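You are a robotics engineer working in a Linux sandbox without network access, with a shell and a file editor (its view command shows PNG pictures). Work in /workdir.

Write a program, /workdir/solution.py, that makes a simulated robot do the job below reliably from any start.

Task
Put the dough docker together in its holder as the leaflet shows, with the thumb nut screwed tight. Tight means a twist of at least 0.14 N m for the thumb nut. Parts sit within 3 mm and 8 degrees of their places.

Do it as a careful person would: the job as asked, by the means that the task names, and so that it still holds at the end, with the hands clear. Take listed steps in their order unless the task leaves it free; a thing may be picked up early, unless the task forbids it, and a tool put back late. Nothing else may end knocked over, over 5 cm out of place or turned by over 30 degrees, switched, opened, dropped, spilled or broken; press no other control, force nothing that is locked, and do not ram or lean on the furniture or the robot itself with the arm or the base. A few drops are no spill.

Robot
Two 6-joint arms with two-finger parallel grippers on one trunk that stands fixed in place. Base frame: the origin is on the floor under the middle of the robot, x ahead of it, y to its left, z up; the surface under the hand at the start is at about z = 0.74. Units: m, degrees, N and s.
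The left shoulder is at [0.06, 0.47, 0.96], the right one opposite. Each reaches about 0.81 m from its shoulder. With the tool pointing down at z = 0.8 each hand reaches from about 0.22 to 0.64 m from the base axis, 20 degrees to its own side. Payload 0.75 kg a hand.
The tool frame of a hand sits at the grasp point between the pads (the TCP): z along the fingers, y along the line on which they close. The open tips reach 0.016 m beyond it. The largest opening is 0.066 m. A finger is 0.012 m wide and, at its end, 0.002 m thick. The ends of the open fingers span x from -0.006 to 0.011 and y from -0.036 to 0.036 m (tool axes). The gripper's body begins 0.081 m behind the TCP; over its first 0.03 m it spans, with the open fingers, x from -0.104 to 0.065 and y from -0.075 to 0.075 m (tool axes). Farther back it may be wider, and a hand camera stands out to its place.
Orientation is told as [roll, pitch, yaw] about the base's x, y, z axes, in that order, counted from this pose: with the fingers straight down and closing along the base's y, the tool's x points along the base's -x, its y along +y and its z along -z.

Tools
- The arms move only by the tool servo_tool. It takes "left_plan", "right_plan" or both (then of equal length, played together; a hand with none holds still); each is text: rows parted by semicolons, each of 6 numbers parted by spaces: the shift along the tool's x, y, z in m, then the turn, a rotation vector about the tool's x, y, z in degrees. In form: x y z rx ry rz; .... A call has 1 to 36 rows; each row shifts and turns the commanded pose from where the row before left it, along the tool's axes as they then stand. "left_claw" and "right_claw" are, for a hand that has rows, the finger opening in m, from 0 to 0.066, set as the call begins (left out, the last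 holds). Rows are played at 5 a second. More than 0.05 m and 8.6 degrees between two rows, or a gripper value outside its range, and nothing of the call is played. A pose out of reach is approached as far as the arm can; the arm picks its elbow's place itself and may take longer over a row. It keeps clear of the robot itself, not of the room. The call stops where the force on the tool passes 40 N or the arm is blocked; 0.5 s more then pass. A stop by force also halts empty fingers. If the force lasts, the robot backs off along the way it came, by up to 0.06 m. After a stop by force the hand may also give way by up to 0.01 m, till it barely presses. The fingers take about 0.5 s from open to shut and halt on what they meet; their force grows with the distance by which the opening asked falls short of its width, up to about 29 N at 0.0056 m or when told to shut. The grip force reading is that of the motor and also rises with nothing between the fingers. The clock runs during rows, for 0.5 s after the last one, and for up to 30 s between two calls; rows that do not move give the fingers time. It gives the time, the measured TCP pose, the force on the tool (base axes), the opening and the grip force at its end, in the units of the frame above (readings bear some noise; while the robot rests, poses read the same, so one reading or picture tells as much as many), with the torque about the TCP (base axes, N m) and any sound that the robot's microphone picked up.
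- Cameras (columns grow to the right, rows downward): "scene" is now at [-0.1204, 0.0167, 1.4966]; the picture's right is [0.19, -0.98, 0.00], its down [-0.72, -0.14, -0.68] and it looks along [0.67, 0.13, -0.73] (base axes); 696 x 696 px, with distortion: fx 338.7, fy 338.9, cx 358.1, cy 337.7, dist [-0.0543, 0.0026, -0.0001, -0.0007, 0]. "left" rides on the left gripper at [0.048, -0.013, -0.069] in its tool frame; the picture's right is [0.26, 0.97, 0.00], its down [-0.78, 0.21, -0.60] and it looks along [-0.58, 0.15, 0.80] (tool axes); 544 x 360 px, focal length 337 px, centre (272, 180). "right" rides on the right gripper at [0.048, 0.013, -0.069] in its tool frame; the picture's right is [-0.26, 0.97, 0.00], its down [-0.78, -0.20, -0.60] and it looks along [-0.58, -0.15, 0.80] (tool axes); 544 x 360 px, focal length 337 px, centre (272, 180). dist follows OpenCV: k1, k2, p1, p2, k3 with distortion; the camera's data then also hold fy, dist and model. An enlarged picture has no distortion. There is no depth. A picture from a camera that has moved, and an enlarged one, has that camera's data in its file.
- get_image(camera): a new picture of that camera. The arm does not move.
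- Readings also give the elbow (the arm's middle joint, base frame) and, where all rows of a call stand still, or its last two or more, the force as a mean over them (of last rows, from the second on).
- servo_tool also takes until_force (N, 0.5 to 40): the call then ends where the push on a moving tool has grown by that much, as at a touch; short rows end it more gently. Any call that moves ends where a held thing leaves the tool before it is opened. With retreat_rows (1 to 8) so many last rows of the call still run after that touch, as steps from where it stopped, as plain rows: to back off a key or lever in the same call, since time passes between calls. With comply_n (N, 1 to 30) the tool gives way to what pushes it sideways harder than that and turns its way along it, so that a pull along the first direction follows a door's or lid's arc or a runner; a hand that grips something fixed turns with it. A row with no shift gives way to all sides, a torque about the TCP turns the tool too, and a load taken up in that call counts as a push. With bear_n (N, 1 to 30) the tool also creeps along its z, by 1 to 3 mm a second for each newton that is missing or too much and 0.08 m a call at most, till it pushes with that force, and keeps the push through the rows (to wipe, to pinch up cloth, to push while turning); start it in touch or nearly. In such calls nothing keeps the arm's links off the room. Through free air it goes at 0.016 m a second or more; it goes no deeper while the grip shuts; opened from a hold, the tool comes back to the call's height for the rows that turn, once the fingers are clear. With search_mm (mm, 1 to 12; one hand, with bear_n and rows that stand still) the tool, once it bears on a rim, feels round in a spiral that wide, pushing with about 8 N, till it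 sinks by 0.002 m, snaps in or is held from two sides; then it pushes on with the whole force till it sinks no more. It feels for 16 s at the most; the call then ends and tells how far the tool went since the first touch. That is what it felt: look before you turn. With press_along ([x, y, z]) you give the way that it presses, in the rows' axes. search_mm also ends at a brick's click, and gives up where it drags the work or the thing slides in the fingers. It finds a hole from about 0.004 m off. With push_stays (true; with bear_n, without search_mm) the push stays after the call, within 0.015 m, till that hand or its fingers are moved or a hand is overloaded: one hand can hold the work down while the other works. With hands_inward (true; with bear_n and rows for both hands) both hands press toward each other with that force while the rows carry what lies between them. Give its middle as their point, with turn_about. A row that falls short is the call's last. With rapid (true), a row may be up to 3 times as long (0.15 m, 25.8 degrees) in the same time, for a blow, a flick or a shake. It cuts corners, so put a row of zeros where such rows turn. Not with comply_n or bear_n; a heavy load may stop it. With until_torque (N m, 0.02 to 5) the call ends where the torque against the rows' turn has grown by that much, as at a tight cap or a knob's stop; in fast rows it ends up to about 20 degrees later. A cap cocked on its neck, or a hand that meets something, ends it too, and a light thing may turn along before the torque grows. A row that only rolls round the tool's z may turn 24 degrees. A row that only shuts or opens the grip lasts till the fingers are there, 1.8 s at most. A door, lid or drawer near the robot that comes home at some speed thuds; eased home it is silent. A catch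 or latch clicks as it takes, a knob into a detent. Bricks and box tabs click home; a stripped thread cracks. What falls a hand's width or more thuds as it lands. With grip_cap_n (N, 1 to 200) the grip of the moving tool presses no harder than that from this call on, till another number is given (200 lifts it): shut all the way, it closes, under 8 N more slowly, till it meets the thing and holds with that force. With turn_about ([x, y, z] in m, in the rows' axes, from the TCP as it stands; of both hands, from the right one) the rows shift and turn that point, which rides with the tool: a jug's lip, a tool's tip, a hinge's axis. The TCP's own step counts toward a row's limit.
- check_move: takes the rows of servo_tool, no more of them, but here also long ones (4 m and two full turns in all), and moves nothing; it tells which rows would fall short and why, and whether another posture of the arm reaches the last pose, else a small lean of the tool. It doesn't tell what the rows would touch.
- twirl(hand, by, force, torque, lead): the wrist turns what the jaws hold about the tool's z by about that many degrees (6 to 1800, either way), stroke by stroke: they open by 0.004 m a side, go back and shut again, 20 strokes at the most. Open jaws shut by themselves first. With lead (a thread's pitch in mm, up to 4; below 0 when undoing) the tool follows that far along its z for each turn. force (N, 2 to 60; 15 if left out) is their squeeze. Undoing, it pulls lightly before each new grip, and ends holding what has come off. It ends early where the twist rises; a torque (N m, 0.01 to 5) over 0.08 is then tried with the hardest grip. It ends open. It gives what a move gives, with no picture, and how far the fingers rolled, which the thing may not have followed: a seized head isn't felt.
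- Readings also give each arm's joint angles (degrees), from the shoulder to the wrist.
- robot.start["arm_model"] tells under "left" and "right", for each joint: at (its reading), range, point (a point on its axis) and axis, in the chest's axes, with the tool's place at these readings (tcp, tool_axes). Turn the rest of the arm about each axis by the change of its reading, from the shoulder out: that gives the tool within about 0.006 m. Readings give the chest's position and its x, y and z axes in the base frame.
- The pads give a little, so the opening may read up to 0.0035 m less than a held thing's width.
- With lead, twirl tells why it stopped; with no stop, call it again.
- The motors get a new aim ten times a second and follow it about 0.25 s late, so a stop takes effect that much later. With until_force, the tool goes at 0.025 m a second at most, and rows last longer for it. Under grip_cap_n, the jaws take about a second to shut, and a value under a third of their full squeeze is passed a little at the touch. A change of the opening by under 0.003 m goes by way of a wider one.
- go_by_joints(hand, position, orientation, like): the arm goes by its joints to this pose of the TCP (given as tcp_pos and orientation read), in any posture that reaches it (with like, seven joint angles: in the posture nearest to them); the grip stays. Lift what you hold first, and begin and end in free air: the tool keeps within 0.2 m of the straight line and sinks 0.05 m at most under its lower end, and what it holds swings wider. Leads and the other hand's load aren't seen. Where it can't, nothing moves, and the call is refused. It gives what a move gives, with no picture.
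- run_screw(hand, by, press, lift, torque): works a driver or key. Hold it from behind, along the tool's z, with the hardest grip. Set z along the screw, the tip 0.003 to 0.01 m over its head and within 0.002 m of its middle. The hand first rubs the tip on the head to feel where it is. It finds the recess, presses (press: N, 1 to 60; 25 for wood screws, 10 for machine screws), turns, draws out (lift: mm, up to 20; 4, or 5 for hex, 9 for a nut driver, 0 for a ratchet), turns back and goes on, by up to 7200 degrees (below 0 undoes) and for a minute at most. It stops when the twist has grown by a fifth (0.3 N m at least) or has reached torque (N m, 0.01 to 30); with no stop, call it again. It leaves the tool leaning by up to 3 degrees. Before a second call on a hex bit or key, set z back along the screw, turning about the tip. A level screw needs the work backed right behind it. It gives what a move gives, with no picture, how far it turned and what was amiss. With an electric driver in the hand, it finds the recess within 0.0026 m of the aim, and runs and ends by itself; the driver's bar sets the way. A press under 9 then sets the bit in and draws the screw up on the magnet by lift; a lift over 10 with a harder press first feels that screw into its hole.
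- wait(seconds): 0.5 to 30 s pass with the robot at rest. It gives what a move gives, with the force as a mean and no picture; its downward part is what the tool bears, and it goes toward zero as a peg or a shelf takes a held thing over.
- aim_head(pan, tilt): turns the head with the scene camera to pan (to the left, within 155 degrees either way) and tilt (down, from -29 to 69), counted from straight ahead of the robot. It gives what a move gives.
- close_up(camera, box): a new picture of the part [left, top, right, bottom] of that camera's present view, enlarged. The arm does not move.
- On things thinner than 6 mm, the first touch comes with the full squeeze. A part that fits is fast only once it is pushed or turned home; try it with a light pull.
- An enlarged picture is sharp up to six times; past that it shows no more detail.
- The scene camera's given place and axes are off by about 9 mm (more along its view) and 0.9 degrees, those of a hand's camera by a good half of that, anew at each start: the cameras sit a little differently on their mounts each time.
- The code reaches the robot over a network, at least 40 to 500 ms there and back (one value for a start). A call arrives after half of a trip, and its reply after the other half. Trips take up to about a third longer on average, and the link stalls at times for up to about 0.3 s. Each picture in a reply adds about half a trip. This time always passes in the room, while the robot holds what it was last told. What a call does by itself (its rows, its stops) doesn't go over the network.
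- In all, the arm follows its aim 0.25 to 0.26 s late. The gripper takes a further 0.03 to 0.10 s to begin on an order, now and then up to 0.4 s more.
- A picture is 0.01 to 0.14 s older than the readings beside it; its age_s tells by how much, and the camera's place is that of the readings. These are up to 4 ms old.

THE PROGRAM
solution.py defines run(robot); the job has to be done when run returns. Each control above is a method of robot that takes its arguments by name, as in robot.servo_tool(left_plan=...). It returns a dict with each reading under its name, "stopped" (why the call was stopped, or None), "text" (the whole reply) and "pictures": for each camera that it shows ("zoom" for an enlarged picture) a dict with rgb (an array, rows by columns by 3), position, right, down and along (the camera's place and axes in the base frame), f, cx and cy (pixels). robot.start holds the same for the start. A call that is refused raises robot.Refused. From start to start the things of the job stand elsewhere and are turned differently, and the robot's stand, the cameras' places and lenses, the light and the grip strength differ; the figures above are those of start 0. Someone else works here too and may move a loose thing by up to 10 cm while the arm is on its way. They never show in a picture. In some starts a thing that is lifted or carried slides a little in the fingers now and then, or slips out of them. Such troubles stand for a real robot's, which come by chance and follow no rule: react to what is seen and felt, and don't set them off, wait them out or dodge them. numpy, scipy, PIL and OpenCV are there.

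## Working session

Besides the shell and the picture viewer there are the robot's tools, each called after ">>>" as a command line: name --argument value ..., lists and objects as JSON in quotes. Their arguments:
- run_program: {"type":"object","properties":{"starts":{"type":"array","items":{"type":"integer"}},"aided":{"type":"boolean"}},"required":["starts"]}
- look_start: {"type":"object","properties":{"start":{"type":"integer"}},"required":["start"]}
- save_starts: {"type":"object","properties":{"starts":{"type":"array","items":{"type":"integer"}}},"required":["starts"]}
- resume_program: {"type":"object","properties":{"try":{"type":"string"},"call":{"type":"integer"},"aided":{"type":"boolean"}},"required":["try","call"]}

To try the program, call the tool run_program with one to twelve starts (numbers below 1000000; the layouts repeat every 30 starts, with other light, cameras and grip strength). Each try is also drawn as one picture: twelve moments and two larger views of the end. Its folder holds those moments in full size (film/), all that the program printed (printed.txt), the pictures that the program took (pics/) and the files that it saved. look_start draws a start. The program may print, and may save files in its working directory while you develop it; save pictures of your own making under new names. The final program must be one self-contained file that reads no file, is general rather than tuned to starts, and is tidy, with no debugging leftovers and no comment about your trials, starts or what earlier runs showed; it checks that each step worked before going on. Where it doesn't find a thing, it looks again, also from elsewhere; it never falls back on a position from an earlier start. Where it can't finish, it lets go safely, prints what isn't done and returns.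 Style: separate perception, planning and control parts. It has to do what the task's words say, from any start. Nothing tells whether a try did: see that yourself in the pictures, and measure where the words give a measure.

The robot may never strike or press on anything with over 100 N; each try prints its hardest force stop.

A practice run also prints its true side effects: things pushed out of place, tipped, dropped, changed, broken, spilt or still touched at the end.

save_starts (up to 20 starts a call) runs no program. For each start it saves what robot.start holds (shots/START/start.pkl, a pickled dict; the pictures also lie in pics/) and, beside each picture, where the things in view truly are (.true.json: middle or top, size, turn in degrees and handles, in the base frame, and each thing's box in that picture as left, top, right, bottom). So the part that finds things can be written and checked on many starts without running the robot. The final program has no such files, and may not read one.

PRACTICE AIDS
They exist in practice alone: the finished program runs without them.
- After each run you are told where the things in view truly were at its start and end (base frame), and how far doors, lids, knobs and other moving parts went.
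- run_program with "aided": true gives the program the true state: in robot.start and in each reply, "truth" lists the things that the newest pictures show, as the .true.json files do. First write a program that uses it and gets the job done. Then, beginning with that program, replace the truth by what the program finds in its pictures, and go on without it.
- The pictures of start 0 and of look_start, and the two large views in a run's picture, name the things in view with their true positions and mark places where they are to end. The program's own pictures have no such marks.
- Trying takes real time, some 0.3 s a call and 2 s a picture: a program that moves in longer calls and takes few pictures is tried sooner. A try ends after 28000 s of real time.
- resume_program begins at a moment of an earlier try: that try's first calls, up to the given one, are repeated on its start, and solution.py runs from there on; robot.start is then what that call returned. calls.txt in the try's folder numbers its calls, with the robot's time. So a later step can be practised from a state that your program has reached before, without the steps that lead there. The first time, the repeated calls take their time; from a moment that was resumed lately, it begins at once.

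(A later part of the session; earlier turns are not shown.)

```bash
cd /workdir; cat dev/src/54_survey.py dev/src/26_survey.py dev/src/53_nut.py
```

```text
# ---- Looking over the table ----------------------------------------------------------------

class Surveyor:
    """Fills the world with what the head's camera and the hands' cameras show."""

    def __init__(self, link, world, hands):
        self.world, self.hands = world, hands
        self.scene = SceneCamera(link)

    def work(self, hand):
        """Get the other arm out of this one's way."""
        for other in self.hands.values():
            if other is not hand:
                other.park()
        return hand

    def find_holder(self):
        for pan in (0, 25, -25):
            self.scene.aim(pan * DEG)
            whole = self.scene.whole()
            guesses = holder_guesses(whole)
            fit = fit_holder(whole, guesses, 12 * MM, 0.015) if guesses else None
            note("holder", fit and (round(fit.support, 2), mm(fit.pose.p)))  #DEV
            if fit and fit.support > 0.6:
                return fit.pose
        raise Trouble("the holder is not to be seen")

    def anchor(self):
        """Find the holder and the leaflet, and bring the head's camera into line with the arms' readings."""
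        world, scene = self.world, self.scene
        scene.correction, world.holder = ORIGIN, None
        rough = self.find_holder()
        scene.aim(np.arctan2(rough.p[1], rough.p[0] + 0.1))
        whole = scene.whole()
        view = scene.close(whole, whole.project(rough.out(vec(80, 0, 80) * MM)), 0.16 * whole.scale(rough.p))
        seen, leaflet = fit_holder(view, [rough], 15 * MM, 0.012), fit_leaflet(whole, rough)
        note("anchor", round(seen.support, 2), round(leaflet.support, 2))  #DEV
        if seen.support < 0.6 or leaflet.support < 0.6:
            raise Trouble("the holder or its leaflet can't be made out")
        world.holder, world.leaflet, given = on_table(view, seen.pose), on_table(whole, leaflet.pose), whole.pose
        try:
            for find_place in (self.holder_by_hand, self.axle_by_hand):
                world.holder = Pose(vec(*find_place()[:2], TABLE_Z), world.holder.R)
                scene.correction = world.holder @ seen.pose.inverse()
                whole.pose = scene.correction @ given
                world.leaflet = on_table(whole, scene.correction @ leaflet.pose)
                note("holder", mm(world.holder.p), dg(world.holder.yaw), "leaflet", mm(world.leaflet.p), dg(world.leaflet.yaw))  #DEV
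        except Trouble:
            world.holder = None
            raise

    def axle_by_hand(self):
        """The axle's place as the hands that reach it find it from close by."""
        tip = self.world.tip
        for hand in self.hands.values():
            planner = hand.planner
            station = cheapest(planner.station(BUSH, tilt, tip, planner.HEADINGS) for tilt in planner.THREADING_TILTS)
            if station:
                with suppress(Trouble):
                    hand.first_sight = station, self.work(hand).sight_axle(BUSH, station.heading, station.tilt)
        places = [hand.first_sight[1].p for hand in self.hands.values() if hand.first_sight]
        if not places:
            raise Trouble("no hand finds the axle")
        return np.mean(places, 0)

    def holder_by_hand(self):
        """The holder's place as a hand finds it from above."""
        holder = self.world.holder
        marks = holder.out(vec(*itertools.product((-60, 80, 220), (-60, 60), (0,)), (0, 0, 193)) * MM)
        options = sorted(self.lookouts(holder.p), key=lambda option: norm((option[1].p - holder.p)[:2])
                         - in_sight(option[0].camera.outlook(option[1]), marks).mean())
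        for hand, pose in options[:30:10]:
            self.work(hand).travel(pose, FULL_OPENING)
            seen = self.holder_in(hand.camera.whole())
            if seen:
                return hand.camera.trued(seen.p, seen.axis)
        raise Trouble("no hand finds the holder")

    def holder_in(self, view):
        """The holder's pose in a hand camera's view, or None."""
        holder = self.world.holder
        if in_sight(view, holder.out(vec((0, 0, 0), (80, 0, 0), (160, 0, 0)) * MM)).sum() < 2:
            return None
        guesses = [Pose(holder.p + k * UP, holder.R @ rot_z(yaw * DEG)) for k in (0, -0.015, 0.015) for yaw in (0, -5, 5)]
        fit = fit_holder(view, guesses, 0.06, 0.06)
        note("   holder by hand", round(fit.support, 2), fit.pose and (mm(fit.pose.p), dg(fit.pose.axis[:2])))  #DEV
        show("holder", view, holder_shape, fit.pose, behind_fingers, "%.2f" % fit.support)  #DEV
        return fit.pose if fit.support > 0.63 else None

    def holder_yaw(self, hand):
        """The holder's yaw as the readings of a hand have it where it now stands."""
        holder, seen = self.world.holder, self.holder_in(hand.camera.whole())
        note("   holder yaw", seen and dg(wrap(seen.yaw - holder.yaw)))  #DEV
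        return seen.yaw if seen and abs(wrap(seen.yaw - holder.yaw)) < 8 * DEG else holder.yaw

    def lookouts(self, middle):
        return [(hand, pose) for hand in self.hands.values() for pose in hand.planner.lookouts(middle, self.world.solids())]

    def table_points(self):
        """Places on the table at which a loose part may lie."""
        world = self.world
        x, y = np.meshgrid(np.arange(0.2, 0.78, 0.015), world.holder.p[1] + np.arange(-0.42, 0.39, 0.015))
        points = np.c_[x.ravel(), y.ravel(), np.full(x.size, TABLE_Z + 8 * MM)]
        return points[np.min([solid.distance(points) for solid in world.fixtures()], 0) > 12 * MM]

    def count_stack(self, most):
        """See from the side how many parts are on the axle, which may bear so many by now."""
        world = self.world
        self.work(None)
        world.count = world.confirmed = self.scene.shown_count(world.holder, world.confirmed, most)
        note("stack shows", world.count, "of", most)  #DEV

    def survey(self):
        """Find the missing parts: first with the head's camera, then with a hand's where that could not see."""
        world = self.world
        self.work(None)
        if world.holder is None:
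            self.anchor()
            self.work(None)
        whole, points, hiding = self.scene.whole(), self.table_points(), world.fixtures() + [DECK]
        known, world.parts = world.parts, []
        world.enter(distinct([item for view in self.scene.tiles(whole, points) for item in spot_parts(view, world.fixtures())]))
        world.enter([part for part in known if not clearly_seen(whole, part.pose.p[None], hiding)[0]])
        doubt = np.where(clearly_seen(whole, points, hiding), 0.03, 1.0)
        doubt *= np.exp(-np.maximum(np.linalg.norm(points - world.holder.p, axis=1) - 0.2, 0) / 0.15)
        for _ in range(8):
            note("survey", *[world.missing(kind) for kind in KINDS])  #DEV
            if world.complete:
                return
            self.search(points, doubt)

    def search(self, points, doubt):
        """Look with a hand from where most of the doubtful places show, and lower the doubt about those."""
        world, hiding = self.world, self.world.fixtures() + [DECK]
        likeliest = np.argsort(-doubt * self.hands["left"].planner.random.uniform(0.5, 1, len(doubt)))[:200]
        options = self.lookouts(points[likeliest[0]]) + self.lookouts(world.holder.p)[::3]
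        hand, pose = max(options, key=lambda o: doubt[likeliest] @ in_sight(o[0].camera.outlook(o[1]), points[likeliest], hiding))
        self.work(hand).travel(pose, FULL_OPENING)
        view = hand.camera.whole()
        seen = self.holder_in(view)
        if seen:
            view.pose, view.tool = [world.holder @ seen.inverse() @ pose for pose in (view.pose, view.tool)]
        parts = distinct(spot_parts(view, world.fixtures()))
        offsets = [known.pose.p - part.pose.p for part in parts for known in world.parts
                   if known.kind is part.kind and norm(known.pose.p - part.pose.p) < 30 * MM]
        offset = np.median(offsets, 0) if offsets and not seen else 0
        world.enter([Part(part.kind, part.pose.shifted(offset)) for part in parts], 0 if seen or offsets else 35 * MM)
        doubt[clearly_seen(view, points, hiding)] *= 0.05


def clearly_seen(view, points, solids):
    """Which places show in the view with enough around them to make out a part."""
    return np.all([in_sight(view, points + 18 * MM * offset, solids) for offset in (0, EX, -EX, EY, -EY)], 0)


# ---- Finding things anywhere on the table ----------------------------------------------

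class Chart:
    """A view redrawn as the table seen from straight above; rows run along x and columns along y."""

    LOW, HIGH = vec(0.15, -0.75), vec(0.9, 0.75)

    def __init__(self, view, grain, height):
        self.grain, self.z = grain, TABLE_Z + height
        coarse = self._grid(self.LOW, self.HIGH, 0.02).reshape(-1, 3)
        shown = coarse[in_sight(view, coarse), :2]
        self.low, high = (shown.min(0) - 0.03, shown.max(0) + 0.03) if len(shown) else (self.LOW, self.LOW + 0.1)
        points = self._grid(self.low, high, grain)
        pixels = view.project(points)
        self.valid = view.shows(pixels, 1) & (view.pose.into(points)[..., 2] > 0) & (points[..., 0] > self.LOW[0])
        self.rgb = sample(view.rgb, pixels).astype(np.float32)

    def _grid(self, low, high, grain):
        x, y = np.meshgrid(np.arange(low[0], high[0], grain), np.arange(low[1], high[1], grain), indexing="ij")
        return np.stack([x, y, np.full_like(x, self.z)], -1)

    def offsets(self, reach):
        """The x and y of a filter's cells about its middle."""
        steps = np.arange(-round(reach / self.grain), round(reach / self.grain) + 1) * self.grain
        return np.meshgrid(steps, steps, indexing="ij")

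    @staticmethod
    def filtered(image, kernel):
        return cv2.filter2D(image, -1, (kernel / np.abs(kernel).sum()).astype(np.float32))

    def peaks(self, response, least, spacing, most=12):
        """The places and cells where the response peaks, the strongest first."""
        response = np.where(self.valid, response, 0)
        cells = np.argwhere((response > least) & (response == maximum_filter(response, int(2 * spacing / self.grain))))
        cells = sorted(map(tuple, cells), key=lambda cell: -response[cell])[:most]
        return [(np.r_[self.low + self.grain * vec(*cell), self.z], cell) for cell in cells]

    def standing_out(self, image, inner, outer):
        """By how much a disc exceeds the ring around it, in at least three of the ring's quarters."""
        x, y = self.offsets(outer + 5 * MM)
        radius = np.hypot(x, y)
        ring = (radius > outer) & (radius < outer + 5 * MM)
        quarters = [self.filtered(image, ring & (a * x >= 0) & (b * y >= 0)) for a in (1, -1) for b in (1, -1)]
        return self.filtered(image, radius < inner) - np.sort(quarters, 0)[2]

    def candidates(self, kind):
        """For each place at which a part of that kind may lie, some poses that it may have."""
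        r, g, b = self.rgb.transpose(2, 0, 1)
        light = np.log(self.rgb.max(-1) + 25)
        if kind is WHEEL:
            x, y = self.offsets(kind.radius)
            pins = (np.hypot(x, y) > HUB_RADIUS + 3 * MM) & (np.hypot(x, y) < kind.radius - MM)
            waves = [wave(12 * np.arctan2(y, x)) for wave in (np.cos, np.sin)]
            waves = [self.filtered(light, pins * (wave - wave[pins].mean())) for wave in waves]
            spread = np.sqrt(np.maximum(self.filtered(light ** 2, pins) - self.filtered(light, pins) ** 2, 0))
            return [[Pose(place, rot_z((np.arctan2(waves[1][cell], waves[0][cell]) + half) / 12)) for half in (0, np.pi)]
                    for place, cell in self.peaks(np.hypot(*waves) / (spread + 0.02), 0.4, 0.03)]
        if kind is NUT:
            peaks = self.peaks(self.standing_out(-light, 12 * MM, 21 * MM), 0.5, 0.02)
            return [[Pose(place, rot_z(yaw)) for yaw in kind.yaws] for place, _ in peaks]
        colour = (r - np.maximum(g, b) if kind is BUSH else b - r) / (r + g + b + 60)
        return [[Pose(place)] for place, _ in self.peaks(self.standing_out(colour, kind.radius, kind.radius + 6 * MM), 0.06, 0.02)]


def holder_guesses(view):
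    """Poses at which the holder's dark plate may lie, the likeliest first."""
    chart = Chart(view, 3 * MM, 8 * MM)
    dark = -np.log(chart.rgb.max(-1) + 25)
    x, y = chart.offsets(0.15)
    found = []
    for yaw in np.arange(0, 180, 10) * DEG:
        u, v = x * np.cos(yaw) + y * np.sin(yaw), y * np.cos(yaw) - x * np.sin(yaw)
        inside = [chart.filtered(dark, (np.abs(u - k * 0.075) < 0.036) & (np.abs(v) < 0.03)) for k in (-1, 0, 1)]
        around = [chart.filtered(dark, (np.abs(s * u - 0.135) < 0.012) & (np.abs(v) < 0.03)) for s in (1, -1)]
        around += [chart.filtered(dark, (np.abs(s * v - 0.052) < 0.01) & (np.abs(u) < 0.11)) for s in (1, -1)]
        response = np.min(inside, 0) - np.sort(around, 0)[2]
        found += [(response[cell], place, yaw) for place, cell in chart.peaks(response, 0.15, 0.05, 3)]
    return [Pose(vec(*place[:2], TABLE_Z), rot_z(yaw + half)) @ Pose(-79.5 * MM * EX)
            for _, place, yaw in sorted(found, key=lambda item: -item[0])[:4] for half in (0, np.pi)]


def fit_holder(view, guesses, doubt, tilt_doubt):
    def fitter(pose):
        return fit_outline([view], holder_shape, "shade", pose, [doubt] * 3 + [tilt_doubt, tilt_doubt, 0.1],
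                           vec(8, 5, 3, 2, 1.5) * MM, hidden=behind_fingers, tolerance=0.8 * MM)
    return best_fit(slide_outline(view, holder_shape, "shade", guesses, doubt, 1.5 * MM, behind_fingers), fitter)


def fit_leaflet(view, holder):
    """The leaflet stands behind the holder and faces the robot."""
    def fitter(pose):
        return fit_outline([view], leaflet_shape, "grey", pose, (0.05, 0.05, 0.005, 0.01, 0.03, 0.1),
                           vec(15, 10, 6, 4) * MM, tolerance=2 * MM)
    guesses = [Pose(holder.p + vec(0.22, aside, 0), rot_z(yaw * DEG)) for aside in (-0.15, 0, 0.15) for yaw in range(-15, 16, 5)]
    return best_fit(slide_outline(view, leaflet_shape, "grey", guesses, 0.1, 4 * MM, faint=4), fitter, 0.92)


def shows_on_axle(view, holder, count):
    """Whether a view from the side shows the last of so many parts at its place."""
    kind, top = ASSEMBLY[count - 1], holder.p + stack_height(count) * UP
    shape, hidden = part_shape(kind), behind(Solid.post(top, AXLE_RADIUS + MM, AXLE_TOP - stack_height(count)))

    def fitter(pose):
        return fit_outline([view], shape, kind.channel, pose, [4 * MM] * 3 + [0.02, 0.02, 0.15], vec(1.5, 1, 1) * MM,
                           hidden=hidden, tolerance=0.5 * MM)

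    guesses = [Pose(top - kind.height / 2 * UP, rot_z(yaw)) for yaw in kind.yaws]
    fit = best_fit(slide_outline(view, shape, kind.channel, guesses, 6 * MM, 0.6 * MM, hidden), fitter, 0.8, 4)
    note("   on axle", count, round(fit.support, 2))  #DEV
    show("stack", view, shape, fit.pose, hidden, "%.2f" % fit.support)  #DEV
    return fit.support > 0.55


def on_table(view, pose, height=0.0):
    """The upright pose that lies on the same line of sight, so high above the table."""
    ray = pose.p - view.pose.p
    return Pose(view.pose.p + ray * (TABLE_Z + height - view.pose.p[2]) / ray[2], rot_z(pose.yaw))


def spot_parts(view, solids):
    """The parts that a view shows on the table where the solids do not hide them, each with its fit's support."""
    chart, spotted = Chart(view, MM, 8 * MM), []
    for kind in KINDS:
        shape = part_shape(kind)

        def fitter(pose):
            return fit_outline([view], shape, kind.channel, pose, vec(6 * MM, 6 * MM, 8 * MM, 0.04, 0.04, 0.15),
                               vec(2, 1.5, 1, 1) * MM, hidden=behind_fingers, tolerance=0.5 * MM)

        for guesses in chart.candidates(kind):
            if not in_sight(view, guesses[0].p[None], solids)[0]:
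                continue
            guesses = [on_table(view, guess, kind.height / 2) for guess in guesses]
            fit = best_fit(slide_outline(view, shape, kind.channel, guesses, 8 * MM, 0.7 * MM, behind_fingers), fitter, 0.8, 3)
            if fit.support > RECOGNISED:
                spotted.append((fit.support, Part(kind, on_table(view, fit.pose, kind.height / 2))))
    return spotted


def distinct(spotted):
    """The parts, the best seen first, without those that were spotted twice."""
    parts = []
    for _, part in sorted(spotted, key=lambda item: -item[0]):
        if all(norm(part.pose.p - other.pose.p) > 18 * MM for other in parts):
            parts.append(part)
    return parts


# ---- Screwing the nut on ---------------------------------------------------------------------

@dataclass(frozen=True)
class Pace:
    """How to turn the nut: the grip, the turn in a row, the rows between two readings and the twist at which to stop."""
    grip: float
    row_turn: float
    rows: int
    twist: float


RUNNING = Pace(16.0, 6 * DEG, 8, 0.18)
NEARING = Pace(16.0, 6 * DEG, 2, 0.18)
TIGHTENING = Pace(24.0, 3 * DEG, 1, 0.28)


class NutDriver:
    """Turns the nut stroke by stroke. The hand may lean, so it swings around the axle rather than rolling."""

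    OVERLAP = 12 * DEG

    def __init__(self, hand, station, tips):
        self.hand, self.station = hand, station
        self.headings, self.tips = self.headings_of(station), tips
        self.heading, self.depth, self.yaw, self.turns = station.heading, 0.0, 0.0, 0.0

    @staticmethod
    def headings_of(station):
        """The tip is to be sighted from all along the stroke, as the readings' errors change along it."""
        return np.linspace(station.heading - station.stroke, station.heading, int(station.stroke / (50 * DEG)) + 2)

    def foot(self, heading, depth):
        """The pose of the nut's foot, so far below the tip, for the hand at that heading."""
        values = [np.interp(heading, self.headings, column) for column in np.array([(*t.p, *t.axis) for t in self.tips]).T]
        return Pose(values[:3] - depth * UP, turn_between(UP, unit(vec(*values[3:]))))

    def pose(self, heading, depth):
        foot, axes = self.foot(heading, depth), tool_axes(heading, self.station.tilt)
        if self.hand.load:
            return self.hand.holding(foot, axes)
        return grasp_pose(NUT, foot.p + NUT.height / 2 * foot.axis, levelled(axes, foot.axis))

    def arc(self, heading, depth, row_turn):
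        """Joint angles, row by row, for swinging the hand to that heading."""
        headings = np.linspace(self.heading, heading, int(abs(heading - self.heading) / row_turn) + 2)
        return [self.hand.arm.kinematics.inverse(self.hand.planner.within_reach(self.pose(h, depth))) for h in headings]

    def start(self):
        """Set the nut in the hand on the tip."""
        hand = self.hand
        hand.set_on_tip(self.foot(self.station.heading, 0), self.station)
        self.yaw, self.depth = (hand.arm.pose @ hand.load.pose).yaw, AXLE_CONE
        hand.world.count += 1

    def stroke(self, pace):
        """Turn the nut till the stroke ends or the twist has risen, and let it go; give the last twist."""
        arm = self.hand.arm
        press = 2 * MM if self.depth < THREAD_END / 2 else 0.5 * MM
        commands = arm.commands_for(self.arc(self.headings[0], self.depth + press, pace.row_turn))
        try:
            for first in range(0, len(commands), pace.rows):
                before = arm.pose
                arm.play(commands[first:first + pace.rows])
                turned = (arm.pose @ before.inverse()).yaw
                self.heading, self.yaw, self.turns = self.heading + turned, self.yaw + turned, self.turns - turned / (2 * np.pi)
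                self.depth = min(self.depth - turned / (2 * np.pi) * THREAD_PITCH, THREAD_END)
                note("   turn", dg(turned), "F", arm.reading("force"), "T", arm.reading("torque"), "w", mm(arm.opening), "lag", dg(arm.command - arm.joints))  #DEV
                if arm.twist > pace.twist:
                    break
            return arm.twist
        finally:
            self.hand.let_go()

    def expected(self):
        foot = self.foot(self.heading, self.depth)
        return Part(NUT, Pose(foot.p + NUT.height / 2 * foot.axis, foot.R @ rot_z(self.yaw)))

    def look(self):
        """The nut as seen between the open fingers, or None."""
        guess = self.expected()
        seen = self.hand.see(guess, 5 * MM) or self.hand.see(guess, 9 * MM, yaw_known=False)
        if seen is None or norm(seen.pose.p - guess.pose.p) > 9 * MM:
            return None
        self.depth = min(self.depth + 0.4 * (guess.pose.p - seen.pose.p)[2], THREAD_END)
        note("   nut depth", mm(self.depth), "slip", dg(wrap(seen.pose.yaw - self.yaw, NUT.period)))  #DEV
        self.yaw += wrap(seen.pose.yaw - self.yaw, NUT.period)
        pose = self.expected().pose
        return Part(NUT, Pose(vec(*seen.pose.p[:2], pose.p[2]), pose.R))

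    def regrip(self, force):
        """Go back and take the nut anew, with each pad across two lobes."""
        hand, last = self.hand, self.station.heading + self.OVERLAP
        heading = last - (last - self.yaw - NUT.period / 2) % NUT.period
        hand.arm.follow(self.arc(heading, self.depth, 7.5 * DEG), rest=1)
        self.heading = heading
        seen = self.look()
        nut = seen or self.expected()
        at = grasp_pose(NUT, nut.pose.p, levelled(tool_axes(heading, self.station.tilt), nut.pose.axis))
        if not any(norm(hand.settle(at, 1.5 * MM)) < 3.5 * MM for _ in range(3)):
            raise Trouble("the fingers don't get round the thumb nut")
        try:
            hand.close_on(nut, force)
        except Trouble:
            if seen is None:
                hand.world.count -= 1
            raise

    def screw(self):
        """Run the nut down to the thread's end; then, with a new and harder grip, tighten it."""
        pace = RUNNING
        for _ in range(int(2 * THREAD_END / THREAD_PITCH * 2 * np.pi / self.station.stroke)):
            if not self.hand.load:
                self.regrip(pace.grip)
            twist = self.stroke(pace)
            near_end = max(self.depth, AXLE_CONE + self.turns * THREAD_PITCH) > THREAD_END - 2 * MM
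            if pace is TIGHTENING and twist > pace.twist:
                if not near_end:
                    raise Trouble("the nut jams before the thread's end")
                return
            pace = TIGHTENING if twist > RUNNING.twist else NEARING if near_end else RUNNING
        raise Trouble("the nut does not get tight")
```

```bash
cd /workdir; cat dev/tr.sh; W=170 dev/tr.sh 042_start71 | head -90
```

```text
#!/bin/bash
# tr.sh RUN [from to] : compact trace
f=$(ls -d /workdir/runs/$1* | head -1)/trace.txt
awk -v a=${2:-0} -v b=${3:-99999} '{n=substr($0,2,4)+0; if(n>=a&&n<=b)print}' $f | sed -E "s/array\(//g; s/np.float64\(([^)]*)\)/\1/g; s/\]\)/]/g; s/, +/ /g; s/ +/ /g; s/\[ /[/g; s/ \]/]/g; s/'//g" | cut -c1-${W:-170}
[8 12.2] holder (0.9 [402.3 -135.8 733.6])
[11 15.8] anchor 0.9 1.0
[13 22.5] holder by hand 0.76 ([385.9 -122.6 742.7] [2.7 -2.9])
[13 22.5] holder [397.7 -135.1 740.] -89.6 leaflet [574.5 -186.9 740.] -4.1
[18 39.8] tip 0.78 ([407.5 -120.1 935.3] [9.7 15. 2.3] [-0.7 -1.3]) {face: 1.0 flanks: 0.68 cone: 0.66}
[20 43.9] tip 0.8 ([405.8 -122.7 931.7] [-1.7 -2.6 -3.6] [-1.3 1.3]) {face: 1.0 flanks: 0.93 cone: 0.5}
[20 43.9] axle [405.4 -122.3 931.8] [-1.3 1.3] q [-63.1 56.2 37.4 15.4 48.8 155.7]
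[25 61.6] tip 0.71 ([396.7 -131.1 937.8] [-1.1 4. 4.8] [0.2 -1.]) {face: 1.0 flanks: 0.43 cone: 0.66}
[27 65.6] tip 0.8 ([398.7 -133.6 934.4] [2.1 -2.5 -3.4] [1.1 1.7]) {face: 0.97 flanks: 0.54 cone: 0.88}
[27 65.6] axle [399. -133.3 934.3] [1.1 1.7] q [41.8 24.1 83.6 9.5 54.3 152.5]
[27 65.6] holder [402.2 -127.8 740.] -89.6 leaflet [578.9 -179.6 740.] -4.1
[35 71.7] + thumb nut [351.4 -420.5 750.]
[35 71.7] + wheel spacer [324.8 -352.3 744.9]
[35 71.7] + wheel spacer [323.1 30. 744.9]
[35 71.7] + pin wheel [437. 78. 746.]
[35 71.7] + wheel spacer [407.8 -398. 744.9]
[35 71.7] + pin wheel [250.2 96. 746.]
[35 71.7] + pin wheel [419.7 -13.8 746.]
[35 71.7] + pin wheel [327.5 -66.8 746.]
[35 71.7] + pin wheel [281.6 -223.4 746.]
[35 71.7] + end bush [276.9 -368.1 745.5]
[35 71.7] + wheel spacer [503.6 -388.3 744.9]
[35 71.7] + pin wheel [480.9 -124.6 746.]
[35 71.7] + wheel spacer [463.9 -203.3 744.9]
[35 71.7] survey 1 0 0 0
[37 89.5] holder by hand 0.75 ([402.2 -144.9 740.8] [-0.8 -1.7])
[37 89.5] + end bush [466.1 -291.6 745.5]
[37 89.5] survey 0 0 0 0
[37 89.5] tidy wheel spacer [463.9 -203.3 744.9] Relay 1.1 [250. -127.8 744.9]
[40 107.2] fit wheel spacer 0.96 ([-3.9 1.4 6.6] [3.1 -2.4] 0.0) {rim: 1.0 foot: 1.0 exit: 1.0 bore: 0.81}
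[41 109.5] miss [-1.4 -0.9 -3.] F [1.4 0.7 1.1]
[42 110.7] miss [-0.4 -0. -4.4] F [-6.9 -4.2 0.3]
[43 111.9] miss [-3.7 -1. -5.1] F [6.3 2.2 -2.5]
[45 113.2] fit wheel spacer 0.93 ([-0.7 -0.2 1.1] [3.4 -2.3] 0.0) {rim: 1.0 foot: 0.68 bore: 0.92}
[46 114.8] miss [1.8 0.2 -1.3] F [-5.8 -2.3 1.8]
[47 116.1] miss [1.8 0.5 -0.4] F [-4.8 -1.3 1.4]
[48 117.3] miss [0.3 -0.4 -0.9] F [-2.3 -1.1 1.7]
[50 121.3] grip wheel spacer 20.1 10.2 [-3.2 -1.5 0.5]
[53 127.6] heard: thud
[53 127.6] STOP stopped in row 13 (right hand): the held thing left the tool; the commanded pose is now the measured one F [-3.8 -2.1 -1.3] T [0.11 0.03 -0.08]
[53 127.6] TROUBLE the right arm fell short: stopped in row 13 (right hand): the held thing left the tool; the commanded pose is now the measured one
[58 137.8] on axle 1 0.11
[58 137.8] stack shows 0 of 1
[65 137.8] + thumb nut [351.4 -420.5 750.]
[65 137.8] + wheel spacer [324.8 -352.3 744.9]
[65 137.8] + wheel spacer [323.1 30. 744.9]
[65 137.8] + wheel spacer [407.8 -398. 744.9]
[65 137.8] + pin wheel [437. 78. 746.]
[65 137.8] + pin wheel [419.6 -13.8 746.]
[65 137.8] + pin wheel [250.2 96. 746.]
[65 137.8] + pin wheel [327.5 -66.9 746.]
[65 137.8] + pin wheel [281.6 -223.4 746.]
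[65 137.8] + end bush [276.9 -368.1 745.5]
[65 137.8] + wheel spacer [503.6 -388.3 744.9]
[65 137.8] + pin wheel [480.9 -124.6 746.]
[65 137.8] + end bush [466.1 -291.6 745.5]
[65 137.8] survey 0 1 0 0
[67 156.1] holder by hand 0.74 ([379.6 -130.9 726.9] [0.6 -1.9])
[67 156.1] survey 0 1 0 0
[70 169.1] holder by hand 0.6 ([411.6 -103.1 762.3] [0.9 -4.])
[70 169.1] survey 0 1 0 0
[73 182.9] holder by hand 0.74 ([385.2 -119.9 729.4] [-2.6 -1.6])
[73 182.9] survey 0 1 0 0
[76 197.0] holder by hand 0.83 ([409. -107.9 756.9] [1.7 -2.9])
[76 197.0] survey 0 1 0 0
[78 201.8] holder by hand 0.72 ([398.9 -109.6 749.6] [1.8 -3.7])
[78 201.8] + wheel spacer [570.7 -189.7 744.9]
[78 201.8] survey 0 0 0 0
[78 201.8] tidy wheel spacer [570.7 -189.7 744.9] Drag 4.6 [-20. -34.6 0.]
[80 213.3] fit wheel spacer 0.47 ([-3.9 -8.9 4.2] [-1.6 1.3] 0.0) {rim: 0.58 foot: 0.6 exit: 0.33 bore: 0.25}
[81 213.3] TROUBLE the wheel spacer is not where it was
[89 219.6] + thumb nut [351.4 -420.5 750.]
[89 219.6] + wheel spacer [323.1 30. 744.9]
[89 219.6] + wheel spacer [324.8 -352.3 744.9]
[89 219.6] + pin wheel [437. 78. 746.]
[89 219.6] + wheel spacer [407.8 -398. 744.9]
[89 219.6] + pin wheel [250.2 96. 746.]
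[89 219.6] + pin wheel [327.5 -66.8 746.]
[89 219.6] + pin wheel [419.7 -13.8 746.]
[89 219.6] + pin wheel [281.6 -223.4 746.]
[89 219.6] + end bush [276.9 -368.1 745.5]
[89 219.6] + wheel spacer [503.6 -388.3 744.9]
[89 219.6] + pin wheel [481. -124.6 746.]
[89 219.6] + end bush [466.1 -291.6 745.5]
[89 219.6] survey 0 1 0 0
[91 236.1] holder by hand 0.71 ([384.6 -127.4 729.2] [0.1 -1.7])
[91 236.1] survey 0 1 0 0
[93 241.7] holder by hand 0.71 ([384.5 -118.5 732.2] [0.7 -2.2])
[93 241.7] survey 0 1 0 0
[96 256.3] holder by hand 0.86 ([398.5 -113.5 750.4] [2.1 -3.2])
```

```bash
cd /workdir; W=170 dev/tr.sh 042_start97 | grep -n -E "TROUBLE|===|heard|STOP|tidy|grip thumb|\+ thumb|fit thumb" | cut -c1-190 | tail -60; ls runs/042_start97 runs/042_start97/film; cat dev/truths.py | head -30
```

```text
14:[39 72.1] + thumb nut [349.9 -255.3 750.]
31:[41 85.9] tidy wheel spacer [440.2 -228.7 744.9] Relay 1.2 [570. -266.2 744.9]
45:[64 124.8] === part 0 end bush [230.1 -262.6 745.5] right heading 25.0 tilt 30.0 station 250.0 0.0 cost 0.6
65:[91 169.9] === part 1 pin wheel [326. 85.9 746.] right heading 265.0 tilt 25.0 station 254.4 0.0 cost 0.4
94:[124 213.5] === part 2 wheel spacer [304.1 -202.2 744.9] right heading 95.0 tilt 25.0 station 210.0 0.0 cost 0.3
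116:[153 264.4] === part 3 pin wheel [272.6 -15.5 746.] right heading 310.0 tilt 25.0 station 254.4 0.0 cost 0.4
141:[183 314.5] === part 4 wheel spacer [377.6 -76.4 744.9] right heading 150.0 tilt 25.0 station 210.0 0.0 cost 0.4
163:[214 372.8] === part 5 pin wheel [336. 277.2 746.] left heading 240.0 tilt 25.0 station 104.4 0.0 cost 0.2
191:[251 438.7] === part 6 wheel spacer [568.8 -265.7 744.9] right heading 105.0 tilt 25.0 station 210.0 0.0 cost 0.5
210:[277 489.9] === part 7 pin wheel [358.6 184. 746.] left heading 0.0 tilt 25.0 station 104.4 0.0 cost 0.2
223:[290 510.5] TROUBLE the pin wheel cant be made out from close by
224:[290 510.5] === part 7 pin wheel [358.6 184. 746.] left heading 30.0 tilt 25.0 station 104.4 0.0 cost 0.2
232:[298 523.0] TROUBLE the pin wheel is not where it was
233:[306 529.5] + thumb nut [349.9 -255.3 750.]
241:[306 529.5] === part 7 pin wheel [264.4 167. 746.] left heading 0.0 tilt 25.0 station 104.4 0.0 cost 0.2
266:[335 586.6] === part 8 wheel spacer [511.3 -223.1 744.9] right heading 335.0 tilt 25.0 station 210.0 0.0 cost 0.9
284:[362 646.4] === part 9 pin wheel [536.5 163.8 746.] left heading 110.0 tilt 25.0 station 104.4 0.0 cost 0.2
312:[395 697.2] === part 10 wheel spacer [562.4 -64.6 744.9] right heading 270.0 tilt 35.0 station 250.0 0.0 cost 2.9
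334:[423 736.9] === part 11 pin wheel [522.5 -141.8 746.] right heading 305.0 tilt 30.0 station 254.4 0.0 cost 1.8
360:[452 775.5] === part 12 end bush [364.4 -200. 745.5] right heading 135.0 tilt 30.0 station 250.0 0.0 cost 0.5
379:[477 818.8] === part 13 thumb nut [349.9 -255.3 750.] right heading 305.0 tilt -30.0 station 90.0 90.0 cost 2.9
394:[493 842.9] fit thumb nut 0.83 ([-2.1 -7. -2.3] [0.7 2.] -22.5) {rim: 0.7 foot: 1.0}
396:[495 845.0] fit thumb nut 0.68 ([2.4 -1.2 3.4] [0.5 2.4] 21.8) {rim: 0.45 foot: 1.0}
400:[500 852.2] grip thumb nut 28.5 10.3 [1.4 1.2 3.2]
402:[504 861.1] fit thumb nut 0.83 ([0.5 -0.1 1.2] [1.2 -3.2] -14.8) {rim: 0.75 foot: 0.94}
408:[510 869.2] fit thumb nut 0.79 ([-0.1 0.7 0.4] [1.8 -4.6] -18.0) {rim: 0.65 foot: 0.97}
412:[514 874.0] fit thumb nut 0.79 ([0.2 0.2 1.] [0.5 -4.2] -18.3) {rim: 0.63 foot: 1.0}
419:[521 885.0] heard: thud
420:[523 889.2] fit thumb nut 0.4 ([-3.1 -3.8 0.6] [-0.4 1.6] -14.0) {rim: 0.4 foot: 0.41}
421:[524 889.2] fit thumb nut 0.49 ([-9.1 4.3 -4.3] [0.3 -4.5] 22.3) {rim: 0.71 foot: 0.18}
423:[526 893.8] grip thumb nut 0.0 11.3 [0.6 0.6 1.2]
424:[527 895.4] TROUBLE the fingers have not got the thumb nut
425:[535 901.5] + thumb nut [326.3 36.5 750.]
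427:[535 901.5] === part 13 thumb nut [326.3 36.5 750.] left heading 55.0 tilt -20.0 station 350.0 90.0 cost 2.2
440:[547 926.4] fit thumb nut 0.6 ([-7.2 6.6 -6.4] [-0.6 0.9] 18.0) {rim: 0.52 foot: 0.71}
443:[550 929.7] fit thumb nut 0.46 ([3.4 -0.1 5.5] [-0. 1.8] 16.9) {rim: 0.49 foot: 0.42}
444:[551 929.7] fit thumb nut 0.55 ([3.6 -0. 5.4] [-0.8 2.] 16.2) {rim: 0.52 foot: 0.61}
448:[556 937.4] grip thumb nut 19.7 10.4 [-1.4 3.8 0.3]
449:[559 941.7] TROUBLE the fingers have not got the thumb nut
450:[559 941.7] === part 13 thumb nut [326.3 36.5 750.] left heading 25.0 tilt -20.0 station 350.0 90.0 cost 2.2
464:[573 962.8] fit thumb nut 0.55 ([-1.5 2.8 -6.1] [-1.8 1.4] -10.7) {rim: 0.48 foot: 0.65}
466:[575 965.1] fit thumb nut 0.48 ([3.4 0. 4.9] [-3.4 1.3] -12.8) {rim: 0.44 foot: 0.55}
467:[576 965.1] fit thumb nut 0.51 ([2.9 -0.3 5.7] [-1.2 1.3] -11.8) {rim: 0.49 foot: 0.55}
471:[581 972.9] grip thumb nut 19.8 11.3 [0.0 -2.1 3.5]
472:[584 977.5] TROUBLE the fingers have not got the thumb nut
473:[584 977.5] === part 13 thumb nut [326.3 36.5 750.] left heading 265.0 tilt -20.0 station 350.0 90.0 cost 2.3
487:[598 999.5] fit thumb nut 0.6 ([1.7 -14.4 4.9] [-1. 0.9] -5.9) {rim: 0.62 foot: 0.57}
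490:[601 1002.8] fit thumb nut 0.5 ([1.1 4.7 2.3] [1.4 2.8] -7.4) {rim: 0.48 foot: 0.53}
491:[602 1002.8] fit thumb nut 0.59 ([1.1 4.4 2.1] [-0.6 1.8] -6.5) {rim: 0.54 foot: 0.66}
494:[605 1008.1] grip thumb nut 31.8 10.5 [0.1 1.2 0.7]
495:[606 1009.2] STOP stopped in row 3 (left hand): the held thing left the tool; the commanded pose is now the measured one F [-0.4 1.2 0.1] T [0.08 0.07 -0.03]
496:[606 1009.2] TROUBLE the left arm fell short: stopped in row 3 (left hand): the held thing left the tool; the commanded pose is now the measured one
497:[616 1018.9] + thumb nut [335.5 33.4 750.]
499:[616 1018.9] === part 13 thumb nut [335.5 33.4 750.] left heading 280.0 tilt -20.0 station 350.0 90.0 cost 2.6
513:[630 1045.5] fit thumb nut 0.49 ([4.7 -8.4 -0.9] [-0.5 0.8] 20.1) {rim: 0.5 foot: 0.49}
514:[631 1045.5] + thumb nut [339.5 25. 750.]
515:[631 1045.5] TROUBLE the thumb nut is not where it was
runs/042_start97:
calls.txt
film
film.png
pics
printed.txt
replies.pkl
solution.py
trace.txt

runs/042_start97/film:
00_0s.png
01_30s.png
02_72s.png
03_123s.png
04_180s.png
05_252s.png
06_399s.png
07_530s.png
08_697s.png
09_815s.png
10_949s.png
11_1053s.png
"""truths.py RUN name-part lo hi: true pose of a thing whenever it changes"""
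import sys,pickle,glob
d=sorted(glob.glob('/workdir/runs/%s*'%sys.argv[1]))[0];lo,hi=int(sys.argv[3]),int(sys.argv[4]);f=open(d+'/replies.pkl','rb');last={}
for n in range(hi+1):
    try: name,a,r=pickle.load(f)
    except EOFError: break
    if n<lo or isinstance(r,str): continue
    for t in r.get('truth') or []:
        if any(w in t['name'] for w in sys.argv[2].split(',')):
            s=str({k:v for k,v in t.items() if k not in('box','size','name')})
            if last.get(t['name'])!=s: print(n,t['name'],s)
            last[t['name']]=s
```

```bash
cd /workdir; cat dev/src/50_control.py dev/src/24_cameras.py
```

```text
# ======================================================================================
# Control: the link to the robot and the motion of one arm
# ======================================================================================

TOUCHING = 7.0


class Trouble(Exception):
    """A step did not work out."""


class Stopped(Trouble):
    """The robot ended a move early."""


class Link:
    """The robot's controls and its latest readings."""

    def __init__(self, robot):
        self.robot = robot
        self.start = self.readings = robot.start

    def order(self, control, **arguments):
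        reply = getattr(self.robot, control)(**arguments)
        if "left_tcp_pos" in reply:
            self.readings = reply
        return reply


class Arm:
    """Moves one arm. A joint's friction makes it trail its command, so the command is sent that far ahead."""

    ROW_SHIFT, ROW_TURN, ROWS_A_CALL = 0.045, 8 * DEG, 36
    NOTICEABLE = vec(0.025, 0.025, 0.035, 0.08, 0.06, 0.15) * DEG

    def __init__(self, link, hand):
        self.link, self.hand = link, hand
        self.kinematics = Kinematics(link.start["arm_model"][hand], vec(*link.start["chest position"]))
        self.command, self.aim = self.joints, self.pose
        self.direction, self.travelled = np.zeros(6), np.zeros(6)
        self.friction = vec((0.17, -0.2, 0.25, 0.2, 0.15, 0.2), (-0.17, -0.3, -0.55, -0.2, -0.45, -0.2)) * DEG
        self.command_known = False

    def reading(self, name):
        return self.link.readings[f"{self.hand}_{name}"]

    @property
    def pose(self):
        orientation = Rotation.from_euler("xyz", self.reading("orientation"), degrees=True).as_matrix()
        return Pose(vec(*self.reading("tcp_pos")), orientation @ TOOL_DOWN)

    @property
    def joints(self):
        return self.kinematics.inverse(self.pose)

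    @property
    def opening(self):
        return self.reading("width")

    @property
    def push(self):
        """The upward force on the tool."""
        return self.reading("force")[2]

    @property
    def twist(self):
        """The torque on the tool about the vertical."""
        return self.reading("torque")[2]

    def lag(self, q, direction):
        """By how much each joint trails its command when it has moved in that direction."""
        reach = norm((self.kinematics.forward(q).p - self.kinematics.shoulder)[:2])
        forward, backward = self.friction[0], self.friction[1] - vec(0, 4.45 * DEG * reach, 0, 0, 0, 0)
        return (forward + backward + direction * (forward - backward)) / 2

    def learn_friction(self):
        """After a move through free air, trim the lag to what the joints show."""
        surprise = np.clip(self.command - self.joints - self.lag(self.joints, self.direction), -0.4 * DEG, 0.4 * DEG)
        self.friction += 0.2 * surprise * vec(self.direction > 0, self.direction < 0) * (self.travelled > 1.5 * DEG)

    def synchronise(self):
        """Give the arm an absolute command where it stands, so that the command is known."""
        self.command = self.joints + self.lag(self.joints, 0)
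        self.direction = np.zeros(6)
        self.aim = self.kinematics.forward(self.command)
        orientation = Rotation.from_matrix(self.aim.R @ TOOL_DOWN).as_euler("xyz", degrees=True)
        self.link.order("go_by_joints", hand=self.hand, position=self.aim.p.tolist(), orientation=orientation.tolist(),
                        like=self.reading("joint angles"))
        self.command_known = True

    def row_to(self, pose):
        """A row that takes the tool's aim to that pose. It is rounded as the robot will, so that no error builds up."""
        step = self.aim.inverse() @ pose
        shift, rotation = step.p.round(4), (rotvec(step.R) / DEG).round(2)
        self.aim = self.aim @ Pose(shift, turn(rotation * DEG))
        return " ".join(f"{x:.4f}" for x in (*shift, *rotation))

    def play(self, commands, opening=None, rest=0, **options):
        """Send joint commands, one a row, as steps of the tool."""
        rows = []
        for q in commands:
            last, pose = self.aim, self.kinematics.forward(q)
            count = int(max(norm(pose.p - last.p) / self.ROW_SHIFT, norm(rotvec(last.R.T @ pose.R)) / self.ROW_TURN)) + 1
            rows += [self.row_to(last.toward(pose, (k + 1) / count)) for k in range(count)]
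            self.command = q
        rows += ["0 0 0 0 0 0"] * rest
        if opening is not None:
            options[f"{self.hand}_claw"] = float(np.clip(opening, 0, FULL_OPENING))
        for first in range(0, len(rows), self.ROWS_A_CALL):
            options[f"{self.hand}_plan"] = ";".join(rows[first:first + self.ROWS_A_CALL])
            reply = self.link.order("servo_tool", **options)
            if reply["stopped"] or "out of reach" in reply["text"]:
                note("STOP", reply["stopped"] or reply["text"][:300].replace("\n", "|"), "F", self.reading("force"), "T", self.reading("torque"))  #DEV
                self.command, self.command_known = self.joints, False
                raise Stopped(f"the {self.hand} arm fell short: {reply['stopped'] or 'out of reach'}")

    def follow(self, path, **options):
        """Take the joints through the path's angles."""
        self.play(self.commands_for(path), **options)

    def commands_for(self, path):
        if not self.command_known:
            self.synchronise()
        q, commands = self.joints, []
        extra = self.command - q - self.lag(q, self.direction)
        self.travelled = np.zeros(6)
        for target in path:
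            moves = np.abs(target - q) > self.NOTICEABLE
            direction = np.where(moves, np.sign(target - q), self.direction)
            onward = direction == self.direction
            self.travelled = self.travelled * onward + moves * np.abs(target - q)
            extra = extra * onward * np.exp(-np.abs(target - q) / (3 * DEG))
            sharp = np.abs(target - q) > (0.5 * DEG if commands else 0)
            if len(path) > 1 and (sharp & ~onward).any():
                commands.append(q + self.lag(q, direction) + extra)
            self.direction, q = direction, np.where(moves, target, q)
            commands.append(q + self.lag(q, direction) + extra)
        return commands

    def go_through(self, waypoints, **options):
        """Travel along straight lines between joint waypoints, about as fast as the rows allow."""
        fine = np.vstack([np.linspace(a, b, 20) for a, b in zip(waypoints, waypoints[1:])])
        poses = self.kinematics.forward(fine)
        turns = Rotation.from_matrix(poses.R[:-1].swapaxes(1, 2) @ poses.R[1:]).magnitude()
        rows = np.max([np.linalg.norm(np.diff(poses.p, axis=0), axis=1) / 0.036, turns / (7.2 * DEG),
                       np.abs(np.diff(fine, axis=0)).max(1) / (9 * DEG)], 0)
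        times = np.r_[0, np.cumsum(rows + 1e-9)]
        ramp = vec(0.15, 0.4, 0.7)
        speeds = np.r_[ramp, np.ones(max(int(times[-1] - 2 * ramp.sum()) + 1, 0)), ramp[::-1]]
        stops = np.cumsum(speeds) / speeds.sum() * times[-1]
        self.follow(np.array([np.interp(stops, times, joint) for joint in fine.T]).T, **options)
        self.learn_friction()

    def go_straight(self, pose, speed=0.1, via=(), **options):
        path = []
        for start, end in itertools.pairwise((self.pose, *via, pose)):
            length = max(norm(end.p - start.p), 0.15 * norm(rotvec(start.R.T @ end.R)))
            path += [self.kinematics.inverse(start.toward(end, share)) for share in eased(int(length / speed * 5) + 1)]
        self.follow(path, **options)

    def nudge(self, pose, point):
        """Make up a small miss of a point of the tool with the outer joints, which take finer steps."""
        q = self.joints
        here, probes = self.kinematics.forward(q), self.kinematics.forward(q + 1e-4 * np.eye(6)[2:])
        shifts = (probes.p + probes.R @ point - here.out(point)) / 1e-4
        turns = rotvec(probes.R @ here.R.T) / 1e-4
        lever = 0.01
        miss = np.r_[pose.out(point) - here.out(point), lever * rotvec(pose.R @ here.R.T)]
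        self.follow([q + np.r_[0, 0, np.linalg.lstsq(np.c_[shifts, lever * turns].T, miss, rcond=None)[0]]], rest=1)

    def settle(self, pose, tolerance, point=FINGER_END, opening=None, slack=0.0):
        """Go straight to the pose and correct till that point of the tool is within the tolerance; give its miss.

        The tool may stay higher or lower by the slack.
        """
        self.go_straight(pose, 0.08, rest=1, opening=opening)
        self.learn_friction()
        for _ in range(3):
            aim = pose.shifted(np.clip((self.pose.out(point) - pose.out(point))[2], -slack, slack) * UP)
            miss = norm(self.pose.out(point) - aim.out(point))
            note("   miss", mm(self.pose.out(point) - pose.out(point)), "F", self.reading("force"))  #DEV
            if miss < tolerance or self.push > TOUCHING:
                break
            if miss < 4 * MM:
                self.nudge(aim, point)
            else:
                self.go_straight(pose, 0.08, rest=1)
        return self.pose.out(point) - pose.out(point)

    def grip(self, opening, force=None, rest=4):
        with suppress(Stopped):
            self.play([], opening=opening, rest=rest, **({} if force is None else {"grip_cap_n": force}))


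def eased(count):
    """Shares of a way, row by row, with a gentle start and end."""
    t = np.arange(1, count + 1) / count
    return (t + t * t * (3 - 2 * t)) / 2


# ---- The cameras ---------------------------------------------------------------------

RECOGNISED = 0.5


def zoom_box(view, pixel, half):
    """A box of the picture's shape that holds `half` pixels to each side of the pixel, as far as it can."""
    size = view.size * np.clip(2 * half / view.size[1], 1 / 6, 1)
    corner = np.clip(pixel - size / 2, 0, view.size - size)
    return [int(round(x)) for x in (*corner, *(corner + size))]


class SceneCamera:
    """The camera on the head. Its given place is corrected once a hand has found the holder."""

    TILE = 180

    def __init__(self, link):
        self.link = link
        self.correction = ORIGIN

    def _view(self, picture):
        return View(picture, self.correction @ View.given_pose(picture))

    def aim(self, pan):
        self.link.order("aim_head", pan=float(pan / DEG), tilt=50.0)

    def whole(self):
        return self._view(self.link.order("get_image", camera="scene")["pictures"]["scene"])

    def close(self, whole, pixel, half):
        return self._view(self.link.order("close_up", camera="scene", box=zoom_box(whole, pixel, half))["pictures"]["zoom"])

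    def tiles(self, whole, points):
        """Enlarged pictures that together show these points."""
        pixels = np.clip(whole.project(points), 0, whole.size)
        low, high = pixels.min(0), pixels.max(0)
        middles = [np.linspace(a + self.TILE / 2, b - self.TILE / 2, int(np.ceil((b - a - 40) / (self.TILE - 30))))
                   for a, b in zip(low, high)]
        return [self.close(whole, vec(*middle), self.TILE / 2) for middle in itertools.product(*middles)]

    def shown_count(self, holder, least, most):
        """How many parts the axle shows, of so many that it may bear."""
        whole, middle = self.whole(), holder.p + stack_height(least) * UP
        view = self.close(whole, whole.project(middle), 0.08 * whole.scale(middle))
        return next((count for count in range(most, least, -1) if shows_on_axle(view, holder, count)), least)


class HandCamera:
    """Places in its views are as the arm's readings have them, so they are exact relative to the fingers."""

    def __init__(self, link, arm):
        self.link, self.arm = link, arm
        self.lens = link.start["pictures"][arm.hand]
        self.given_mount = self.mount = arm.pose.inverse() @ View.given_pose(self.lens)

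    def _view(self, picture):
        view = View(picture, View.given_pose(picture) @ self.given_mount.inverse() @ self.mount)
        view.tool, view.opening = view.pose @ self.mount.inverse(), self.arm.opening
        return view

    def outlook(self, tool):
        """The camera's geometry with the tool at that pose."""
        view = View(self.lens, tool @ self.mount)
        view.tool, view.opening = tool, FULL_OPENING
        return view

    def whole(self):
        return self._view(self.link.order("get_image", camera=self.arm.hand)["pictures"][self.arm.hand])

    def close(self, point, radius):
        outlook = self.outlook(self.arm.pose)
        box = zoom_box(outlook, outlook.project(point), radius * outlook.scale(point))
        return self._view(self.link.order("close_up", camera=self.arm.hand, box=box)["pictures"]["zoom"])

    def calibrate(self):
        """Find where the camera sits on the hand from the outline of the open fingers."""
        view = self.whole()
        view.pose = self.given_mount
        shape = fingers_shape(view.opening)
        guesses = [Pose(depth * view.pose.axis) for depth in np.arange(-18, 19, 3) * MM]
        guess = slide_outline(view, shape, "shade", guesses, 20 * MM, 0.4 * MM)[0]
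        fit = fit_outline([view], shape, "shade", guess, [6 * MM] * 3 + [0.006] * 3, vec(3, 2, 1, 0.7, 0.7) * MM,
                          prior=ORIGIN, pivot=view.pose.p, tolerance=0.15 * MM)
        self.mount = fit.pose.inverse() @ self.given_mount
        return fit.support > 0.7

    def locate(self, kind, guess, doubt, yaw_known=True, hidden=None):
        """The pose of a part that lies within `doubt` of the guess, or None."""
        view, shape = self.close(guess.p, kind.radius + kind.height / 3 + doubt), part_shape(kind)
        hidden = hidden or behind_fingers

        def fitter(pose):
            return fit_outline([view], shape, kind.channel, pose, [doubt] * 3 + [0.07, 0.07, 0.2],
                               vec(2, 1.2, 0.7, 0.5, 0.5) * MM, hidden=hidden, tolerance=max(0.25 * MM, doubt / 40))

        ray = unit(guess.p - view.pose.p)
        yaws = [0] if yaw_known else kind.yaws
        guesses = [Pose(guess.p + k * doubt * ray, guess.R @ rot_z(yaw)) for k in (0, -0.6, 0.6) for yaw in yaws]
        fit = best_fit(slide_outline(view, shape, kind.channel, guesses, doubt, max(0.4 * MM, doubt / 20), hidden), fitter, 0.8)
        note("   fit", kind.name, round(fit.support, 2), fit.pose and (mm(fit.pose.p - guess.p), dg(fit.pose.axis[:2]), dg(wrap(fit.pose.yaw, kind.period or 0.001))), {k: round(v, 2) for k, v in fit.groups.items()})  #DEV
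        show(kind.name[-6:], view, shape, fit.pose, hidden, "%.2f" % fit.support)  #DEV
        return fit.pose if fit.support > RECOGNISED else None

    def locate_tip(self, guess, doubt, bare):
        """The pose of the axle's tip, which lies within `doubt` of the guess, or None."""
        view, shape = self.close(guess, 2 * AXLE_RADIUS + doubt), axle_shape(bare)

        def fitter(pose):
            return fit_outline([view], shape, "grey", pose, [12 * MM] * 3 + [0.05, 0.05, 0.001], vec(1, 1, 0.6, 0.4, 0.4) * MM,
                               hidden=behind_fingers, tolerance=0.15 * MM)

        guesses = [Pose(guess + k * min(doubt, 15 * MM) * unit(guess - view.pose.p)) for k in (0, -0.4, 0.4, -0.8, 0.8)]
        matches = [slide_outline(view, each, "grey", guesses, doubt, 0.25 * MM, behind_fingers, faint=3) for each in (shape, tip_shape)]
        fit = best_fit([pose for pair in zip(*matches) for pose in pair], fitter, 0.8, 10)
        note("   tip", round(fit.support, 2), fit.pose and (mm(fit.pose.p), mm(fit.pose.p - guess), dg(fit.pose.axis[:2])), {k: round(v, 2) for k, v in fit.groups.items()})  #DEV
        show("tip", view, shape, fit.pose, behind_fingers, "%.2f" % fit.support)  #DEV
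        return fit.pose if fit.support > 0.6 and fit.groups.get("face", 0) > 0.45 else None

    def locate_top(self, tip, count, doubt):
        """The pose of the uppermost of so many parts under that tip, or None."""
        kind, bare = ASSEMBLY[count - 1], AXLE_TOP - stack_height(count)
        axle = Solid(Pose(tip.p - bare / 2 * tip.axis, tip.R), vec(5.5 * MM, 5.5 * MM, bare / 2), True)
        return self.locate(kind, Pose(tip.p - top_drop(count) * tip.axis, tip.R), doubt, False, behind(axle))

    def locate_axle(self, guess, doubt, count):
        """The pose of the axle's tip, or None. Where the tip is faint, a part just under it will do."""
        tip = self.locate_tip(guess, doubt, AXLE_TOP - stack_height(count))
        if tip is None and count == len(STACK):
            top = self.locate_top(Pose(guess), count, doubt)
            return top and Pose(top.p + top_drop(count) * top.axis, turn_between(UP, top.axis))
        return tip

    def locate_stack(self, tip, count):
        """The tip's pose, refined by the uppermost of so many parts on the axle; None if that one does not show."""
        drop = top_drop(count)
        top = self.locate_top(tip, count, 5 * MM + 0.06 * drop) or self.locate_top(Pose(tip.p), count, 5 * MM + 0.16 * drop)
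        note("   stack", count, top and mm(norm(tip.p - top.p) - drop))  #DEV
        if top is None or abs(norm(tip.p - top.p) - drop) > 8 * MM:
            return None
        axis = unit(drop * (tip.p - top.p) + 0.04 ** 2 * top.axis)
        ray = unit(tip.p - (self.arm.pose @ self.mount).p)
        return Pose(tip.p + 0.6 * ((top.p + drop * axis - tip.p) @ ray) * ray, turn_between(UP, axis))

    def trued(self, place, upright):
        """Where the readings will have a seen place once the fingers are there.

        The hand truly leans some degrees against its readings, which shows in how upright things appear.
        """
        pivot = self.arm.pose.out(FINGER_END)
        return pivot + turn_between(upright, UP) @ (place - pivot)


def behind_fingers(view, pixels):
    """Which pixels of a hand camera's view the fingers cover."""
    covered = np.zeros(len(pixels), bool)
    for side in (1, -1) if view.tool is not None else ():
        corners = view.project(view.tool.out(finger_corners(view.opening, side)))
        covered |= inside_hull(corners, pixels, 0.4 * MM * view.scale(view.tool.p))
    return covered


def behind(solid):
    """A test for the pixels that the fingers or that solid cover."""
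    def covered(view, pixels):
        return behind_fingers(view, pixels) | inside_hull(view.project(solid.corners()), pixels)
    return covered


def in_sight(view, points, solids=()):
    """Which points show in the view, with neither the fingers nor one of the solids before them."""
    pixels = view.project(points)
    clear = view.shows(pixels, 10) & (view.pose.into(points)[:, 2] > 0)
    if view.tool is not None:
        clear[clear] = ~behind_fingers(view, pixels[clear])
    for solid in solids:
        corners = solid.corners()
        if clear.any() and view.pose.into(corners)[:, 2].min() > 0:
            clear[clear] = ~inside_hull(view.project(corners), pixels[clear])
    return clear


def inside_hull(corners, pixels, margin=0.0):
    hull = cv2.convexHull(corners.astype(np.float32), clockwise=False)[:, 0]
    along = unit(np.roll(hull, -1, 0) - hull)
    off = pixels[:, None] - hull
    return (along[:, 0] * off[..., 1] - along[:, 1] * off[..., 0] > -margin).all(1)
```

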